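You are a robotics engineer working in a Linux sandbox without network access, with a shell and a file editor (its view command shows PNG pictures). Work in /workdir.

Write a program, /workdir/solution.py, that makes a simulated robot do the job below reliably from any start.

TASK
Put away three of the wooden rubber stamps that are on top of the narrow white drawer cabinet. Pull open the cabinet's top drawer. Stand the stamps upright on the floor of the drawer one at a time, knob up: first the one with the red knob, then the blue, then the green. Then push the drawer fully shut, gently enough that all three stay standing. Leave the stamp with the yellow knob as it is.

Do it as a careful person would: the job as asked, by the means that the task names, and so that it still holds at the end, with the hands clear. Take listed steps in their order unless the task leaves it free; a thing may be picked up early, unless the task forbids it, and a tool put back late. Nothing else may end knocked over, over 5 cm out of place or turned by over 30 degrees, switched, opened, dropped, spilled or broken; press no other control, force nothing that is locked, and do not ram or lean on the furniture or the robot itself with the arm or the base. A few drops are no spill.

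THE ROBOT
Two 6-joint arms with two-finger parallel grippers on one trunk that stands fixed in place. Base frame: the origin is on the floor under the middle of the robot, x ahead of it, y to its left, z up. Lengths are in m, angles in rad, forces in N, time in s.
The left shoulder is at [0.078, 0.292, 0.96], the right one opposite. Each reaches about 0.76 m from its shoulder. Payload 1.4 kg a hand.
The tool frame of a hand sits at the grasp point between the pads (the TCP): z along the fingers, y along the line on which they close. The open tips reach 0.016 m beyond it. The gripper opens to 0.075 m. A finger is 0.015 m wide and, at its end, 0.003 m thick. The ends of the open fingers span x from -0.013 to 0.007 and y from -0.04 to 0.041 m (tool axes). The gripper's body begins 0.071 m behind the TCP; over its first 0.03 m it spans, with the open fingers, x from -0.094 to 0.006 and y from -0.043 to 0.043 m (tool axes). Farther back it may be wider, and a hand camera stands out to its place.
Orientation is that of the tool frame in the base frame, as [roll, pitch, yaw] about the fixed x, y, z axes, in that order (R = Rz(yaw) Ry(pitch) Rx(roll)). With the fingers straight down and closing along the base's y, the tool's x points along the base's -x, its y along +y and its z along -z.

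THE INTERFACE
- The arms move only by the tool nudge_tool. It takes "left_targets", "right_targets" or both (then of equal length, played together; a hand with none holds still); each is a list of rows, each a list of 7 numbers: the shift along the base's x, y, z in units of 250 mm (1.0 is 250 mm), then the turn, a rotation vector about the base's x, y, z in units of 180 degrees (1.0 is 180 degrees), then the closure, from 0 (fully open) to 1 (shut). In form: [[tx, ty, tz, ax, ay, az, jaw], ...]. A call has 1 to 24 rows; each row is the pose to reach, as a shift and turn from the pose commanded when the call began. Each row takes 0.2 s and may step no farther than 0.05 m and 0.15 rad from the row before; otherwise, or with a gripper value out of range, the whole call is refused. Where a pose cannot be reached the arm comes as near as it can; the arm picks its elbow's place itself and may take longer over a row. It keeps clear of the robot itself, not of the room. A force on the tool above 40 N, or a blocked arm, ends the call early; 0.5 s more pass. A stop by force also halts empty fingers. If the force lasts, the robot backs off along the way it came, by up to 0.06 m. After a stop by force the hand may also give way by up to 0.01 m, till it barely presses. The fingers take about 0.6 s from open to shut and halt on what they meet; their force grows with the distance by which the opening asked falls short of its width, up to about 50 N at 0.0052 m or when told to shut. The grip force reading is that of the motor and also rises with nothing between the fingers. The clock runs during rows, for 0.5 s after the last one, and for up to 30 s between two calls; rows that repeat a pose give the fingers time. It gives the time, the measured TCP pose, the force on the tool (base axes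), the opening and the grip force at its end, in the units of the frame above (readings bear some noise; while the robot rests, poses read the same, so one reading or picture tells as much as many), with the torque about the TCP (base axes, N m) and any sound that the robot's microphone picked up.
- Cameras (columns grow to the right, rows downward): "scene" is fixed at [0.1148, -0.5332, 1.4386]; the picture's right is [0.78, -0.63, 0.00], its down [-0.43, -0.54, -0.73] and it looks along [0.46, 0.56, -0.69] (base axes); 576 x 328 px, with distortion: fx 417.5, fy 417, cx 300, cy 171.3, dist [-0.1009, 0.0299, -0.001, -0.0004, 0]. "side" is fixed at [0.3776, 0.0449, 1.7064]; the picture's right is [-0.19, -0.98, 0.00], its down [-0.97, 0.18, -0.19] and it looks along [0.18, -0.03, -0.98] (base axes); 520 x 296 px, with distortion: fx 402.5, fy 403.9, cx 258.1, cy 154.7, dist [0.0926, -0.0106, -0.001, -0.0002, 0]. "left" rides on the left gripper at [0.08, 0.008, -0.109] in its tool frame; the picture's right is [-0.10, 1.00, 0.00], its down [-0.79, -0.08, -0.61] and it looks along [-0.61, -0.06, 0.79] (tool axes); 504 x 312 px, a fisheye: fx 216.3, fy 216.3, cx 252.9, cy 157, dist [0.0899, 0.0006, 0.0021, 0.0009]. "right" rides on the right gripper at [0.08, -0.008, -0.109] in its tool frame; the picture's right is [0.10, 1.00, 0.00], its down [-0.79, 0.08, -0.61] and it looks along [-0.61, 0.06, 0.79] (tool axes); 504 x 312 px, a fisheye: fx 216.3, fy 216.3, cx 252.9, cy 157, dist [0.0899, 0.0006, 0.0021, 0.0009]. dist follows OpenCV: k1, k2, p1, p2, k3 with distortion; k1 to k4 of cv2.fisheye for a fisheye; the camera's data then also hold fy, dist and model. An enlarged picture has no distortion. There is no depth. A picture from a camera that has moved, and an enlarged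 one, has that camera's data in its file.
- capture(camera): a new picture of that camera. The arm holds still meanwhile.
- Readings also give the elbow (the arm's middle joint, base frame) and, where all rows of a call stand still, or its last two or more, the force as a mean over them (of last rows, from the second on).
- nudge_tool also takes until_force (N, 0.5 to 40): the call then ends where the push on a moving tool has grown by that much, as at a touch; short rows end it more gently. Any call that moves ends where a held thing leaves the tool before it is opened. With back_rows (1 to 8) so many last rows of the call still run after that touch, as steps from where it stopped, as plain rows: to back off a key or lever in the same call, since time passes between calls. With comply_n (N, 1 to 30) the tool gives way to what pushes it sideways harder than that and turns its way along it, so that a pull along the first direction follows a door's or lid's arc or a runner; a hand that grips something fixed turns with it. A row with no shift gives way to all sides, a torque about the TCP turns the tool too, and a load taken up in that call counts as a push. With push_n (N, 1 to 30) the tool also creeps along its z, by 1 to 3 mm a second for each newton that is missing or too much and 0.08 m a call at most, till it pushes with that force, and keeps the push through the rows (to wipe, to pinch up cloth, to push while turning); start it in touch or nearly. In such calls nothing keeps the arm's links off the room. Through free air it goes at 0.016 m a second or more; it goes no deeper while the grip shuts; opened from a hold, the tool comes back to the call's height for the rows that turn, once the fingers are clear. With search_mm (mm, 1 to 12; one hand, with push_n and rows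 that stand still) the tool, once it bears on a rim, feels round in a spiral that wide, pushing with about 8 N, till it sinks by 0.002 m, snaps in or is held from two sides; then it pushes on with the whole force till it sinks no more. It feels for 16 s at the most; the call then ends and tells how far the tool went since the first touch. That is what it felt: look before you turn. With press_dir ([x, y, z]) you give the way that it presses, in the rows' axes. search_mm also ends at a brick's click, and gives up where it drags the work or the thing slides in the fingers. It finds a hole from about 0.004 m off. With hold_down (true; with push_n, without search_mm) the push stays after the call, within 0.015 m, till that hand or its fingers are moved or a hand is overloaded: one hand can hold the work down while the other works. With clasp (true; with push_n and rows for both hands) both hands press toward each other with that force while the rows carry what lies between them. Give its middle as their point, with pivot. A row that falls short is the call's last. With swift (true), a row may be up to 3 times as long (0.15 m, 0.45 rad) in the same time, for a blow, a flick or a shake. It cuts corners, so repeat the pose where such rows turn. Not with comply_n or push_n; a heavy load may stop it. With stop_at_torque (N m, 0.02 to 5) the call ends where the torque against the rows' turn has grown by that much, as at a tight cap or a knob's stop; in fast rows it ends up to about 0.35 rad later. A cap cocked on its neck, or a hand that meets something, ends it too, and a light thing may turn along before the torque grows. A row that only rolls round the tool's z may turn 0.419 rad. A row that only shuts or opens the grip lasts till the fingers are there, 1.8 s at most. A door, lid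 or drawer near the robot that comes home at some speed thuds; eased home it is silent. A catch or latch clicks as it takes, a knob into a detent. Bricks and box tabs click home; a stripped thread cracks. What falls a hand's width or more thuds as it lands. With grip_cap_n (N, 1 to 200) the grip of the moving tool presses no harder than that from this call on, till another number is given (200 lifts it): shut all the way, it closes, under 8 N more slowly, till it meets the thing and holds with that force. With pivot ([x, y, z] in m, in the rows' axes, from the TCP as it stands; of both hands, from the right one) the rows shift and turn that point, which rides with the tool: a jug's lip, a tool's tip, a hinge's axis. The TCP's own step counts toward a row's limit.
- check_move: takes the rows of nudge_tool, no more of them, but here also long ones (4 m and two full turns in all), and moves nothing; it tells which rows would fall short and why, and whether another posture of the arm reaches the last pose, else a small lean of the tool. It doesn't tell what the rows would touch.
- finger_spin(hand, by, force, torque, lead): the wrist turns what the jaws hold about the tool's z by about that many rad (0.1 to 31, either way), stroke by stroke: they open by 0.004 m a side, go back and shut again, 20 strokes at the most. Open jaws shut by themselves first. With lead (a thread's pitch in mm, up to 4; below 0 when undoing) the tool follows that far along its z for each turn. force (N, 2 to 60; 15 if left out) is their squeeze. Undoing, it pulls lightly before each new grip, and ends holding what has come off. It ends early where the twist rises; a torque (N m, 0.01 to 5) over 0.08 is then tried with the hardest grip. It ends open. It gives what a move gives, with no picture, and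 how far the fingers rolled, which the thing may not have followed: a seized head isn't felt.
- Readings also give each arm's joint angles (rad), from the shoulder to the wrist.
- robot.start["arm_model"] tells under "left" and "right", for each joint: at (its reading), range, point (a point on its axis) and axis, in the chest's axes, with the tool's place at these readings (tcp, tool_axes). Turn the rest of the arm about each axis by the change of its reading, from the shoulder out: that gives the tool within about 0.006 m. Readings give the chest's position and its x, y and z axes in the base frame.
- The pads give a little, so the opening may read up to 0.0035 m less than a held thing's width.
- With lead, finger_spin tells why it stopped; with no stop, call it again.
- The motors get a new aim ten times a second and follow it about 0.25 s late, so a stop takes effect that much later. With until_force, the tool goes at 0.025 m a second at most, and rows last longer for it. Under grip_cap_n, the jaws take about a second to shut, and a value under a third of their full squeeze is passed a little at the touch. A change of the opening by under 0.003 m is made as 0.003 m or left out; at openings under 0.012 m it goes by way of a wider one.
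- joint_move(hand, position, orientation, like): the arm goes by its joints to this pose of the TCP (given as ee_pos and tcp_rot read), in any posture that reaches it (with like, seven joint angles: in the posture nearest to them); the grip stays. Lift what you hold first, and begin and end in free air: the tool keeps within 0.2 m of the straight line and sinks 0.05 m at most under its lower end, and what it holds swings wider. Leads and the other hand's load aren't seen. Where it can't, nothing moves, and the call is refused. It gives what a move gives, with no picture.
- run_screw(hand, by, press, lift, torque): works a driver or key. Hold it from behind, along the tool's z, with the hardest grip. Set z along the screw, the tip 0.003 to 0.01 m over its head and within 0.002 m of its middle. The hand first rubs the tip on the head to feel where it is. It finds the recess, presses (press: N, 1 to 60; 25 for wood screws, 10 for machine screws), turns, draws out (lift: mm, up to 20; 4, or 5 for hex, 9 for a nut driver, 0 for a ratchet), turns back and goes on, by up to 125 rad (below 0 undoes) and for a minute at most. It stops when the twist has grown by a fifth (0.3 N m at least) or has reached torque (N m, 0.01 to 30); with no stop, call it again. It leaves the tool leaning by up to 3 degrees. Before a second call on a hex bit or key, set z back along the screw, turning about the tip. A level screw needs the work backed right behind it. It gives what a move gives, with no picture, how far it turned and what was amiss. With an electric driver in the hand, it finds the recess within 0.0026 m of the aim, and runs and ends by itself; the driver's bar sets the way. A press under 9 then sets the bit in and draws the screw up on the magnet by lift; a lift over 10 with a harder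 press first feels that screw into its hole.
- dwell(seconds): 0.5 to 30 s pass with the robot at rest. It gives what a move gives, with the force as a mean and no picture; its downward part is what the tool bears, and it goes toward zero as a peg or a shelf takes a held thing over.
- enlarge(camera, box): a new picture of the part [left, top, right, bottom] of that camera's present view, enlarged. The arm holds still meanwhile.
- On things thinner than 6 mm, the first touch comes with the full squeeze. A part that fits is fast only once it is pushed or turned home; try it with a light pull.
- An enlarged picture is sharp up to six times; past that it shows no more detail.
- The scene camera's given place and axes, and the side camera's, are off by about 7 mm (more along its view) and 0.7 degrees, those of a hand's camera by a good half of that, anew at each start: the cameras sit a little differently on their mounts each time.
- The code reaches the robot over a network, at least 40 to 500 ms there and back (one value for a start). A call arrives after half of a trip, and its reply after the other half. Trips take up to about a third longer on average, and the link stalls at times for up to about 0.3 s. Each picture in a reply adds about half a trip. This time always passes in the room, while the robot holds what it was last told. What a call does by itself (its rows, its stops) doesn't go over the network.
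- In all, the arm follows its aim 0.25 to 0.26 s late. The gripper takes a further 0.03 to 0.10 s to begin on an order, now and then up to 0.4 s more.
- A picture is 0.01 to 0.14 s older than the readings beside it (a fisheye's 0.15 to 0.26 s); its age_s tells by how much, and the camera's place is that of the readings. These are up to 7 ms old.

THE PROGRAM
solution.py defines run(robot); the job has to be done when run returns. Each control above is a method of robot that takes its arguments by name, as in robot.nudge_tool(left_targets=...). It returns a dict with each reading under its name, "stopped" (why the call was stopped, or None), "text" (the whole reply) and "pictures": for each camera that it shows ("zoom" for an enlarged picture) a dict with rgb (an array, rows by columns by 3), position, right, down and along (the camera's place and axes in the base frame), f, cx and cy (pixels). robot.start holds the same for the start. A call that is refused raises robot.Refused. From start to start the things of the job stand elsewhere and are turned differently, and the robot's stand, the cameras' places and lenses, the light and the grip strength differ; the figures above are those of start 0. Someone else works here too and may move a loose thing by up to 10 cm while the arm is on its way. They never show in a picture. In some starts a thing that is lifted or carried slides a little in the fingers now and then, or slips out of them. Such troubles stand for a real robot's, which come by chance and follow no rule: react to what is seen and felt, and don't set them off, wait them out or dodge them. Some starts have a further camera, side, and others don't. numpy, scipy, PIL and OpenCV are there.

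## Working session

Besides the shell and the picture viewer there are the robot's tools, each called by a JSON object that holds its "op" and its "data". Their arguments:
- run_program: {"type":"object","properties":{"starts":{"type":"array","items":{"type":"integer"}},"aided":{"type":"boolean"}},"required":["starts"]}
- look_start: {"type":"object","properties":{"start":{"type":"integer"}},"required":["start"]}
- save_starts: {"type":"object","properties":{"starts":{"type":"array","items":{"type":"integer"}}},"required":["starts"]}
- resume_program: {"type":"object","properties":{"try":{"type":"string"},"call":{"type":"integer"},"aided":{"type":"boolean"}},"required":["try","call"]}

Start 0 reads:
time_s: 0.0
left_ee_pos: [0.3693, 0.1432, 0.9003]
left_tcp_rot: [3.138, 0.008, 3.14]
left_wrist_force: [-0.6, 0.2, -0.2]
left_ft_torque: [-0.02, -0.01, 0.01]
left_gripper_width: 0.0749
left_finger_force: 0.1
left_joint angles: [0.421, 0.466, 0.0, 1.564, 1.105, 1.578, 0.419]
left_elbow: [0.187, 0.243, 1.196]
right_ee_pos: [0.3634, -0.1438, 0.8817]
right_tcp_rot: [3.14, -0.016, -3.136]
right_wrist_force: [-0.5, 0.2, 0.5]
right_ft_torque: [-0.01, 0.03, 0.02]
right_gripper_width: 0.0749
right_finger_force: 0.1
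right_joint angles: [0.421, 0.483, 0.0, 1.62, 1.052, 1.564, 0.415]
right_elbow: [0.1899, -0.242, 1.194]
chest position: [0.0, -0.0001, 0.9601]
chest axes: [[1.0, -0.0002, 0.0], [0.0002, 1.0, 0.0], [0.0, 0.0, 1.0]]
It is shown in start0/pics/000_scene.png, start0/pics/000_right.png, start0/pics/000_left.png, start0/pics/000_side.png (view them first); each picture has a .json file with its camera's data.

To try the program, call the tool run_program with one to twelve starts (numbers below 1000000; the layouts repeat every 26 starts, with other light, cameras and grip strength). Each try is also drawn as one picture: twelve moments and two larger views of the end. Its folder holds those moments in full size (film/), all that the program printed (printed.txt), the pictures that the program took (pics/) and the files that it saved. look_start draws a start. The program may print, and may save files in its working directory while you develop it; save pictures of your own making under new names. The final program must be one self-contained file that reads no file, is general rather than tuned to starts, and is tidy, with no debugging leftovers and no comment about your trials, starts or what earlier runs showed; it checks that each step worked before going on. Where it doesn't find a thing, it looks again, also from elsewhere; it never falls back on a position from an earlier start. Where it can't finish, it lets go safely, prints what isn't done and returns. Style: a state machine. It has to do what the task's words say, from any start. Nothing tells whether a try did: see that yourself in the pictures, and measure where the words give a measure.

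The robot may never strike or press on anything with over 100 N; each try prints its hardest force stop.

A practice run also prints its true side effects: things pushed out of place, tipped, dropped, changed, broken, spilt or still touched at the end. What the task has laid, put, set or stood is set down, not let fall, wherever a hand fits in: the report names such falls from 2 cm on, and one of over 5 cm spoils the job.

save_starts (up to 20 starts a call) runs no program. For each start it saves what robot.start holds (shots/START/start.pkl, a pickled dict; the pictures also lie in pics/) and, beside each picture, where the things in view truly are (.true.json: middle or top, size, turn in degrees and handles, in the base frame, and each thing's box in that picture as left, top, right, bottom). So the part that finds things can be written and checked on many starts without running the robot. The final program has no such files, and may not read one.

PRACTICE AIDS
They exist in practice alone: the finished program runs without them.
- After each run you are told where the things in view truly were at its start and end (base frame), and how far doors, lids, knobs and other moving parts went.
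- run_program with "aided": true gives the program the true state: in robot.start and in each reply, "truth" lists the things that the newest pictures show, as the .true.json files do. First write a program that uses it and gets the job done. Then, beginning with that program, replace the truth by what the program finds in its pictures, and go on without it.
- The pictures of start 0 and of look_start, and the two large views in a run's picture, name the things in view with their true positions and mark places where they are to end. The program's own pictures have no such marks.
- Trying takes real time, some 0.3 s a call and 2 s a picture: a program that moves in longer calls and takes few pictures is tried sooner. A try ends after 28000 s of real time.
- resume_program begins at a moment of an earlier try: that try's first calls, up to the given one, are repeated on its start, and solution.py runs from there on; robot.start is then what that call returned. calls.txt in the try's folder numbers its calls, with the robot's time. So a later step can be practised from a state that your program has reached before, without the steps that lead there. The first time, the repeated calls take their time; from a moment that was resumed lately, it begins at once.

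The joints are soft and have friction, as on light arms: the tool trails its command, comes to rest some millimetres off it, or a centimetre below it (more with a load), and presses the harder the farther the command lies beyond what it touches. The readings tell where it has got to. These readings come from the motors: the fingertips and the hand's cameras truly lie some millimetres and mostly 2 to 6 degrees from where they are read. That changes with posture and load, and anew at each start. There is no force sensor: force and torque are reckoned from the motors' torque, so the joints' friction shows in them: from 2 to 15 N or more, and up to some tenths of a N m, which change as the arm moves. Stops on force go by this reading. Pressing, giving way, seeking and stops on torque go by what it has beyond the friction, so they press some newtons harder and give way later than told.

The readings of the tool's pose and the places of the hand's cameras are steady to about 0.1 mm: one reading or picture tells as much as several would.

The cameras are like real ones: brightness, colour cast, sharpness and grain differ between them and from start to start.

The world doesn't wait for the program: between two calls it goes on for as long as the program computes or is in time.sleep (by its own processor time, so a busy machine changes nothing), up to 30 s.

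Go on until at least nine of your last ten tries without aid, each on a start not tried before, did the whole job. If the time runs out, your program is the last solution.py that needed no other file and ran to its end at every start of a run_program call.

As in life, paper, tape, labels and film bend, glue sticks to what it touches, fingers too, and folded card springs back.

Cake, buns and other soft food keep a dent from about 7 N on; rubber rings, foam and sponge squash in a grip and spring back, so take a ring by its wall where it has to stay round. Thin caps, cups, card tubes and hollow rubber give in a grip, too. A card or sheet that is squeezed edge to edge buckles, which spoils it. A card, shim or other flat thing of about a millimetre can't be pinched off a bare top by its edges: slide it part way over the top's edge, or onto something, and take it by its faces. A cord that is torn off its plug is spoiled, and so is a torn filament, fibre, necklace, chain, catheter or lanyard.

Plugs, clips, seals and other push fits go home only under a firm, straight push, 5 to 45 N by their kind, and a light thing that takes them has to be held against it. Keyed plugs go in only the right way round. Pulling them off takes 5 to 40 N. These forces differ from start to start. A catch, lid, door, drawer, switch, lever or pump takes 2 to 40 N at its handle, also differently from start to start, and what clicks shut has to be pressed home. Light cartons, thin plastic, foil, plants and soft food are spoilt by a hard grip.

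```bash
cd /workdir; ls -laR . | head -50; cat start0/pics/*.json; nproc; python3 -c "import cv2, scipy, numpy, sys; print(cv2.__version__, scipy.__version__, numpy.__version__, sys.version)"
```

```text
.:
total 16
drwxr-xr-x  4 agent agent 4096 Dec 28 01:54 .
drwxr-xr-x 22 root  root  4096 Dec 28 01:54 ..
drwxr-xr-x  2 agent agent 4096 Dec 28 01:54 pics
drwxr-xr-x  3 agent agent 4096 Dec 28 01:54 start0

./pics:
total 8
drwxr-xr-x 2 agent agent 4096 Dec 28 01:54 .
drwxr-xr-x 4 agent agent 4096 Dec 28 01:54 ..

./start0:
total 12
drwxr-xr-x 3 agent agent 4096 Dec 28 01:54 .
drwxr-xr-x 4 agent agent 4096 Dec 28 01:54 ..
drwxr-xr-x 2 agent agent 4096 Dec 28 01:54 pics

./start0/pics:
total 972
drwxr-xr-x 2 agent agent   4096 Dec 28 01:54 .
drwxr-xr-x 3 agent agent   4096 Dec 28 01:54 ..
-rw-r--r-- 1 agent agent    270 Jan  1  1970 000_left.json
-rw-r--r-- 1 agent agent 204304 Jan  1  1970 000_left.png
-rw-r--r-- 1 agent agent    274 Jan  1  1970 000_right.json
-rw-r--r-- 1 agent agent 250764 Jan  1  1970 000_right.png
-rw-r--r-- 1 agent agent    277 Jan  1  1970 000_scene.json
-rw-r--r-- 1 agent agent 265081 Jan  1  1970 000_scene.png
-rw-r--r-- 1 agent agent    278 Jan  1  1970 000_side.json
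-rw-r--r-- 1 agent agent 243073 Jan  1  1970 000_side.png
{"position": [0.2882, 0.1505, 1.0086], "right": [0.0998, 0.995, 0.004], "down": [0.7812, -0.0808, 0.619], "along": [0.6162, -0.0586, -0.7854], "f": 216.3, "cx": 252.9, "cy": 157.0, "fy": 216.3, "dist": [0.0899, 0.0006, 0.0021, 0.0009], "model": "fisheye", "age_s": 0.17}{"position": [0.2852, -0.1513, 0.9921], "right": [-0.1024, 0.9947, 0.0027], "down": [0.7952, 0.0802, 0.6009], "along": [0.5976, 0.0636, -0.7994], "f": 216.3, "cx": 252.9, "cy": 157.0, "fy": 216.3, "dist": [0.0899, 0.0006, 0.0021, 0.0009], "model": "fisheye", "age_s": 0.196}{"position": [0.1148, -0.5332, 1.4386], "right": [0.7774, -0.6291, 0.0], "down": [-0.433, -0.5351, -0.7254], "along": [0.4563, 0.5639, -0.6884], "f": 417.5, "cx": 300.0, "cy": 171.3, "fy": 417.0, "dist": [-0.1009, 0.0299, -0.001, -0.0004, 0], "model": "radial", "age_s": 0.043}{"position": [0.3776, 0.0449, 1.7064], "right": [-0.1864, -0.9825, 0.0], "down": [-0.9652, 0.1832, -0.1868], "along": [0.1835, -0.0348, -0.9824], "f": 402.5, "cx": 258.1, "cy": 154.7, "fy": 403.9, "dist": [0.0926, -0.0106, -0.001, -0.0002, 0], "model": "radial", "age_s": 0.026}2
4.12.0 1.16.1 2.3.5 3.13.15 (main, Aug  5 2026, 12:25:43) [GCC 15.3.0]
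```

View /workdir/start0/pics/000_scene.png

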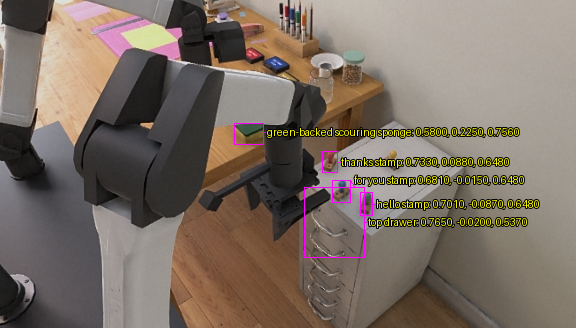

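View /workdir/start0/pics/000_right.png

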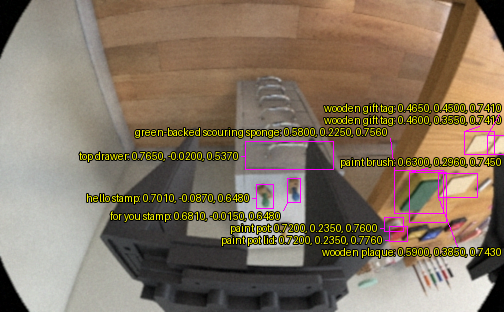

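View /workdir/start0/pics/000_left.png

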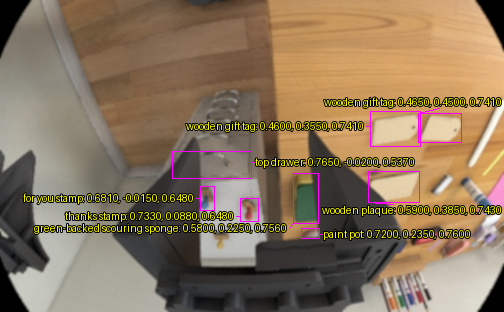

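View /workdir/start0/pics/000_side.png

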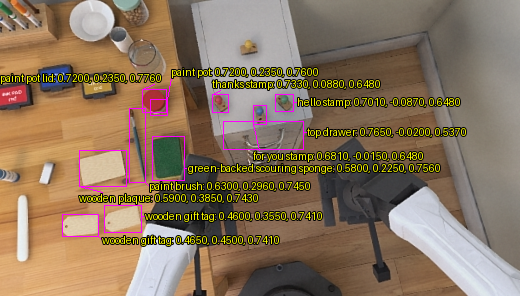

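{"op": "save_starts", "data": {"starts": [0,1,2,3,4,5,6,7,8,9,10,11,12,13,14,15,16,17,18,19]}}

```text
shots/0: start.pkl, pics/000_scene.true.json, pics/000_right.true.json, pics/000_left.true.json, pics/000_side.true.json
shots/1: start.pkl, pics/000_scene.true.json, pics/000_right.true.json, pics/000_left.true.json, pics/000_side.true.json
shots/2: start.pkl, pics/000_scene.true.json, pics/000_right.true.json, pics/000_left.true.json, pics/000_side.true.json
shots/3: start.pkl, pics/000_scene.true.json, pics/000_right.true.json, pics/000_left.true.json, pics/000_side.true.json
shots/4: start.pkl, pics/000_scene.true.json, pics/000_right.true.json, pics/000_left.true.json, pics/000_side.true.json
shots/5: start.pkl, pics/000_scene.true.json, pics/000_right.true.json, pics/000_left.true.json, pics/000_side.true.json
shots/6: start.pkl, pics/000_scene.true.json, pics/000_right.true.json, pics/000_left.true.json, pics/000_side.true.json
shots/7: start.pkl, pics/000_scene.true.json, pics/000_right.true.json, pics/000_left.true.json, pics/000_side.true.json
shots/8: start.pkl, pics/000_scene.true.json, pics/000_right.true.json, pics/000_left.true.json, pics/000_side.true.json
shots/9: start.pkl, pics/000_scene.true.json, pics/000_right.true.json, pics/000_left.true.json, pics/000_side.true.json
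shots/10: start.pkl, pics/000_scene.true.json, pics/000_right.true.json, pics/000_left.true.json, pics/000_side.true.json
shots/11: start.pkl, pics/000_scene.true.json, pics/000_right.true.json, pics/000_left.true.json, pics/000_side.true.json
shots/12: start.pkl, pics/000_scene.true.json, pics/000_right.true.json, pics/000_left.true.json, pics/000_side.true.json
shots/13: start.pkl, pics/000_scene.true.json, pics/000_right.true.json, pics/000_left.true.json, pics/000_side.true.json
shots/14: start.pkl, pics/000_scene.true.json, pics/000_right.true.json, pics/000_left.true.json, pics/000_side.true.json
shots/15: start.pkl, pics/000_scene.true.json, pics/000_right.true.json, pics/000_left.true.json, pics/000_side.true.json
shots/16: start.pkl, pics/000_scene.true.json, pics/000_right.true.json, pics/000_left.true.json, pics/000_side.true.json
shots/17: start.pkl, pics/000_scene.true.json, pics/000_right.true.json, pics/000_left.true.json, pics/000_side.true.json
shots/18: start.pkl, pics/000_scene.true.json, pics/000_right.true.json, pics/000_left.true.json, pics/000_side.true.json
shots/19: start.pkl, pics/000_scene.true.json, pics/000_right.true.json, pics/000_left.true.json, pics/000_side.true.json
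```

```bash
cd /workdir; ls -R shots/0 shots/1; cat shots/0/pics/000_scene.true.json; echo; cat shots/0/pics/000_side.true.json; echo; python3 -c "
import pickle
d=pickle.load(open('shots/0/start.pkl','rb'))
for k,v in d.items():
    if k=='pictures':
        for c,p in v.items(): print(c,{a:(b if a!='rgb' else b.shape) for a,b in p.items()})
    else: print(k,':',v)
"
```

```text
shots/0:
pics
start.pkl

shots/0/pics:
000_left.json
000_left.png
000_left.true.json
000_right.json
000_right.png
000_right.true.json
000_scene.json
000_scene.png
000_scene.true.json
000_side.json
000_side.png
000_side.true.json

shots/1:
pics
start.pkl

shots/1/pics:
000_left.json
000_left.png
000_left.true.json
000_right.json
000_right.png
000_right.true.json
000_scene.json
000_scene.png
000_scene.true.json
000_side.json
000_side.png
000_side.true.json
{"time_s": 0.0, "things": [{"name": "top drawer", "centre": [0.765, -0.02, 0.537], "handles": [[0.607, -0.02, 0.552]], "moves": "slides", "axis": [-1.0, 0.0, 0.0], "now": 0.0, "shut_open": [0.0, 0.315], "box": [304, 187, 364, 257]}, {"name": "thanks stamp", "centre": [0.733, 0.088, 0.648], "size": [0.046, 0.024, 0.056], "yaw": -155.0, "tilt": 0, "foot_top_z": [0.62, 0.676], "box": [322, 151, 337, 172]}, {"name": "for you stamp", "centre": [0.681, -0.015, 0.648], "size": [0.046, 0.024, 0.056], "yaw": 4.0, "tilt": 0, "foot_top_z": [0.62, 0.676], "box": [332, 180, 350, 202]}, {"name": "hello stamp", "centre": [0.701, -0.087, 0.648], "size": [0.046, 0.024, 0.056], "yaw": -146.0, "tilt": 0, "foot_top_z": [0.62, 0.676], "box": [360, 192, 372, 215]}, {"name": "green-backed scouring sponge", "centre": [0.58, 0.225, 0.756], "corners": [[0.626, 0.253, 0.743], [0.536, 0.256, 0.743], [0.534, 0.197, 0.743], [0.624, 0.193, 0.757]], "top_z": 0.772, "box": [234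, 123, 263, 144]}, {"name": "wooden gift tag", "centre": [0.46, 0.355, 0.741], "size": [0.08, 0.045, 0.003], "yaw": -85.0, "tilt": 0, "foot_top_z": [0.74, 0.743]}, {"name": "paint brush", "centre": [0.63, 0.296, 0.745], "size": [0.184, 0.01, 0.01], "yaw": 3.0, "tilt": 9, "foot_top_z": [0.739, 0.751]}, {"name": "wooden gift tag", "centre": [0.465, 0.45, 0.741], "size": [0.08, 0.045, 0.003], "yaw": -96.0, "tilt": 0, "foot_top_z": [0.74, 0.743]}, {"name": "wooden plaque", "centre": [0.59, 0.385, 0.743], "size": [0.1, 0.065, 0.006], "yaw": -86.0, "tilt": 0, "foot_top_z": [0.74, 0.746]}, {"name": "paint pot lid", "centre": [0.72, 0.235, 0.776], "size": [0.053, 0.053, 0.012], "yaw": -90.0, "tilt": 0, "foot_top_z": [0.77, 0.782]}, {"name": "paint pot", "centre": [0.72, 0.235, 0.76], "size": [0.048, 0.048, 0.04], "yaw": -90.0, "tilt": 0, "foot_top_z": [0.74, 0.78]}]}
{"time_s": 0.0, "things": [{"name": "top drawer", "centre": [0.765, -0.02, 0.537], "handles": [[0.607, -0.02, 0.552]], "moves": "slides", "axis": [-1.0, 0.0, 0.0], "now": 0.0, "shut_open": [0.0, 0.315], "box": [223, 121, 303, 149]}, {"name": "thanks stamp", "centre": [0.733, 0.088, 0.648], "size": [0.046, 0.024, 0.056], "yaw": -155.0, "tilt": 0, "foot_top_z": [0.62, 0.676], "box": [212, 94, 228, 112]}, {"name": "for you stamp", "centre": [0.681, -0.015, 0.648], "size": [0.046, 0.024, 0.056], "yaw": 4.0, "tilt": 0, "foot_top_z": [0.62, 0.676], "box": [253, 105, 266, 124]}, {"name": "hello stamp", "centre": [0.701, -0.087, 0.648], "size": [0.046, 0.024, 0.056], "yaw": -146.0, "tilt": 0, "foot_top_z": [0.62, 0.676], "box": [275, 94, 293, 111]}, {"name": "green-backed scouring sponge", "centre": [0.58, 0.225, 0.756], "corners": [[0.626, 0.253, 0.743], [0.536, 0.256, 0.743], [0.534, 0.197, 0.743], [0.624, 0.193, 0.757]],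 "top_z": 0.772, "box": [152, 136, 184, 180]}, {"name": "wooden gift tag", "centre": [0.46, 0.355, 0.741], "size": [0.08, 0.045, 0.003], "yaw": -85.0, "tilt": 0, "foot_top_z": [0.74, 0.743], "box": [104, 205, 141, 232]}, {"name": "paint brush", "centre": [0.63, 0.296, 0.745], "size": [0.184, 0.01, 0.01], "yaw": 3.0, "tilt": 9, "foot_top_z": [0.739, 0.751], "box": [129, 108, 145, 182]}, {"name": "wooden gift tag", "centre": [0.465, 0.45, 0.741], "size": [0.08, 0.045, 0.003], "yaw": -96.0, "tilt": 0, "foot_top_z": [0.74, 0.743], "box": [62, 214, 98, 236]}, {"name": "wooden plaque", "centre": [0.59, 0.385, 0.743], "size": [0.1, 0.065, 0.006], "yaw": -86.0, "tilt": 0, "foot_top_z": [0.74, 0.746], "box": [79, 150, 126, 186]}, {"name": "paint pot lid", "centre": [0.72, 0.235, 0.776], "size": [0.053, 0.053, 0.012], "yaw": -90.0, "tilt": 0, "foot_top_z": [0.77, 0.782], "box": [142, 89, 166, 112]}, {"name": "paint pot", "centre": [0.72, 0.235, 0.76], "size": [0.048, 0.048, 0.04], "yaw": -90.0, "tilt": 0, "foot_top_z": [0.74, 0.78], "box": [150, 99, 167, 115]}]}
stopped : None
text : time_s: 0.0
left_ee_pos: [0.3693, 0.1432, 0.9003]
left_tcp_rot: [3.138, 0.008, 3.14]
left_wrist_force: [-0.6, 0.2, -0.2]
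left_ft_torque: [-0.02, -0.01, 0.01]
left_gripper_width: 0.0749
left_finger_force: 0.1
left_joint angles: [0.421, 0.466, 0.0, 1.564, 1.105, 1.578, 0.419]
left_elbow: [0.187, 0.243, 1.196]
right_ee_pos: [0.3634, -0.1438, 0.8817]
right_tcp_rot: [3.14, -0.016, -3.136]
right_wrist_force: [-0.5, 0.2, 0.5]
right_ft_torque: [-0.01, 0.03, 0.02]
right_gripper_width: 0.0749
right_finger_force: 0.1
right_joint angles: [0.421, 0.483, 0.0, 1.62, 1.052, 1.564, 0.415]
right_elbow: [0.1899, -0.242, 1.194]
chest position: [0.0, -0.0001, 0.9601]
chest axes: [[1.0, -0.0002, 0.0], [0.0002, 1.0, 0.0], [0.0, 0.0, 1.0]]
time_s : 0.0
left_ee_pos : [0.3693, 0.1432, 0.9003]
left_tcp_rot : [3.138, 0.008, 3.14]
left_wrist_force : [-0.6, 0.2, -0.2]
left_ft_torque : [-0.02, -0.01, 0.01]
left_gripper_width : 0.0749
left_finger_force : 0.1
left_joint angles : [0.421, 0.466, 0.0, 1.564, 1.105, 1.578, 0.419]
left_elbow : [0.187, 0.243, 1.196]
right_ee_pos : [0.3634, -0.1438, 0.8817]
right_tcp_rot : [3.14, -0.016, -3.136]
right_wrist_force : [-0.5, 0.2, 0.5]
right_ft_torque : [-0.01, 0.03, 0.02]
right_gripper_width : 0.0749
right_finger_force : 0.1
right_joint angles : [0.421, 0.483, 0.0, 1.62, 1.052, 1.564, 0.415]
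right_elbow : [0.1899, -0.242, 1.194]
chest position : [0.0, -0.0001, 0.9601]
chest axes : [[1.0, -0.0002, 0.0], [0.0002, 1.0, 0.0], [0.0, 0.0, 1.0]]
scene {'position': array([ 0.1148, -0.5332,  1.4386]), 'right': array([ 0.7774, -0.6291,  0.    ]), 'down': array([-0.433 , -0.5351, -0.7254]), 'along': array([ 0.4563,  0.5639, -0.6884]), 'f': 417.5, 'cx': 300.0, 'cy': 171.3, 'fy': 417.0, 'dist': array([-0.1009,  0.0299, -0.001 , -0.0004,  0.    ]), 'model': 'radial', 'age_s': 0.043, 'rgb': (328, 576, 3)}
right {'position': array([ 0.2852, -0.1513,  0.9921]), 'right': array([-0.1024,  0.9947,  0.0027]), 'down': array([0.7952, 0.0802, 0.6009]), 'along': array([ 0.5976,  0.0636, -0.7994]), 'f': 216.3, 'cx': 252.9, 'cy': 157.0, 'fy': 216.3, 'dist': array([0.0899, 0.0006, 0.0021, 0.0009]), 'model': 'fisheye', 'age_s': 0.196, 'rgb': (312, 504, 3)}
left {'position': array([0.2882, 0.1505, 1.0086]), 'right': array([0.0998, 0.995 , 0.004 ]), 'down': array([ 0.7812, -0.0808,  0.619 ]), 'along': array([ 0.6162, -0.0586, -0.7854]), 'f': 216.3, 'cx': 252.9, 'cy': 157.0, 'fy': 216.3, 'dist': array([0.0899, 0.0006, 0.0021, 0.0009]), 'model': 'fisheye', 'age_s': 0.17, 'rgb': (312, 504, 3)}
side {'position': array([0.3776, 0.0449, 1.7064]), 'right': array([-0.1864, -0.9825,  0.    ]), 'down': array([-0.9652,  0.1832, -0.1868]), 'along': array([ 0.1835, -0.0348, -0.9824]), 'f': 402.5, 'cx': 258.1, 'cy': 154.7, 'fy': 403.9, 'dist': array([ 0.0926, -0.0106, -0.001 , -0.0002,  0.    ]), 'model': 'radial', 'age_s': 0.026, 'rgb': (296, 520, 3)}
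arm_model : {'left': {'at': [0.4208, 0.46635, 0.0, 1.56347, 1.10532, 1.57743, 0.4187], 'range': [[-2.58309, 3.01942], [-1.53589, 2.05949], [0.0, 0.0], [0.03491, 3.05433], [-1.53589, 1.53589], [0.03491, 3.10669], [-2.05949, 2.05949]], 'point': [[0.06, 0.3, -0.0409], [0.0782, 0.2918, 0.0], [0.0782, 0.2918, 0.0], [0.1866, 0.2433, 0.2358], [0.4113, 0.1427, 0.181], [0.4478, 0.1264, 0.1073], [0.4121, 0.1427, 0.0717]], 'axis': [[0.0, 0.0, -1.0], [0.4086, 0.9127, 0.0], [0.0, 0.0, 0.0], [0.4086, 0.9127, 0.0], [0.4086, 0.9127, 0.0], [0.9127, -0.4085, 0.0064], [-0.0086, -0.0035, 1.0]], 'slides': [False, False, False, False, False, False, False], 'tcp': [0.3692, 0.1432, -0.0597], 'tool_axes': [[-1.0, 0.0022, -0.0086], [0.0022, 1.0, 0.0035], [0.0086, 0.0035, -1.0]]}, 'right': {'at': [0.41993, 0.48293, 0.0, 1.61932, 1.05243, 1.56364, 0.41469], 'range': [[-2.58309, 3.01942], [-1.53589, 2.05949], [0.0, 0.0], [0.03491, 3.05433], [-1.53589, 1.53589], [0.03491, 3.10669], [-2.05949, 2.05949]], 'point': [[0.06, -0.3, -0.0409], [0.0783, -0.2918, 0.0], [0.0783, -0.2918, 0.0], [0.1902, -0.2418, 0.2338], [0.4108, -0.1433, 0.1614], [0.446, -0.1276, 0.0869], [0.4094, -0.1437, 0.0521]], 'axis': [[0.0, 0.0, 1.0], [-0.4077, 0.9131, 0.0], [0.0, 0.0, 0.0], [-0.4077, 0.9131, 0.0], [-0.4077, 0.9131, 0.0], [-0.913, -0.4077, 0.0131], [-0.0149, 0.0013, -0.9999]], 'slides': [False, False, False, False, False, False, False], 'tcp': [0.3635, -0.1438, -0.0782], 'tool_axes': [[-0.9999, -0.0052, 0.0149], [-0.0052, 1.0, 0.0013], [-0.0149, 0.0013, -0.9999]]}}
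```

{"op": "save_starts", "data": {"starts": [20,21,22,23,24,25,26,27,28,29,30,31,32,33,34,35,36,37,38,39]}}

```text
shots/20: start.pkl, pics/000_scene.true.json, pics/000_right.true.json, pics/000_left.true.json, pics/000_side.true.json
shots/21: start.pkl, pics/000_scene.true.json, pics/000_right.true.json, pics/000_left.true.json, pics/000_side.true.json
shots/22: start.pkl, pics/000_scene.true.json, pics/000_right.true.json, pics/000_left.true.json, pics/000_side.true.json
shots/23: start.pkl, pics/000_scene.true.json, pics/000_right.true.json, pics/000_left.true.json, pics/000_side.true.json
shots/24: start.pkl, pics/000_scene.true.json, pics/000_right.true.json, pics/000_left.true.json, pics/000_side.true.json
shots/25: start.pkl, pics/000_scene.true.json, pics/000_right.true.json, pics/000_left.true.json, pics/000_side.true.json
shots/26: start.pkl, pics/000_scene.true.json, pics/000_right.true.json, pics/000_left.true.json, pics/000_side.true.json
shots/27: start.pkl, pics/000_scene.true.json, pics/000_right.true.json, pics/000_left.true.json, pics/000_side.true.json
shots/28: start.pkl, pics/000_scene.true.json, pics/000_right.true.json, pics/000_left.true.json, pics/000_side.true.json
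shots/29: start.pkl, pics/000_scene.true.json, pics/000_right.true.json, pics/000_left.true.json, pics/000_side.true.json
shots/30: start.pkl, pics/000_scene.true.json, pics/000_right.true.json, pics/000_left.true.json, pics/000_side.true.json
shots/31: start.pkl, pics/000_scene.true.json, pics/000_right.true.json, pics/000_left.true.json, pics/000_side.true.json
shots/32: start.pkl, pics/000_scene.true.json, pics/000_right.true.json, pics/000_left.true.json, pics/000_side.true.json
shots/33: start.pkl, pics/000_scene.true.json, pics/000_right.true.json, pics/000_left.true.json, pics/000_side.true.json
shots/34: start.pkl, pics/000_scene.true.json, pics/000_right.true.json, pics/000_left.true.json, pics/000_side.true.json
shots/35: start.pkl, pics/000_scene.true.json, pics/000_right.true.json, pics/000_left.true.json, pics/000_side.true.json
shots/36: start.pkl, pics/000_scene.true.json, pics/000_right.true.json, pics/000_left.true.json, pics/000_side.true.json
shots/37: start.pkl, pics/000_scene.true.json, pics/000_right.true.json, pics/000_left.true.json, pics/000_side.true.json
shots/38: start.pkl, pics/000_scene.true.json, pics/000_right.true.json, pics/000_left.true.json, pics/000_side.true.json
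shots/39: start.pkl, pics/000_scene.true.json, pics/000_right.true.json, pics/000_left.true.json, pics/000_side.true.json
```

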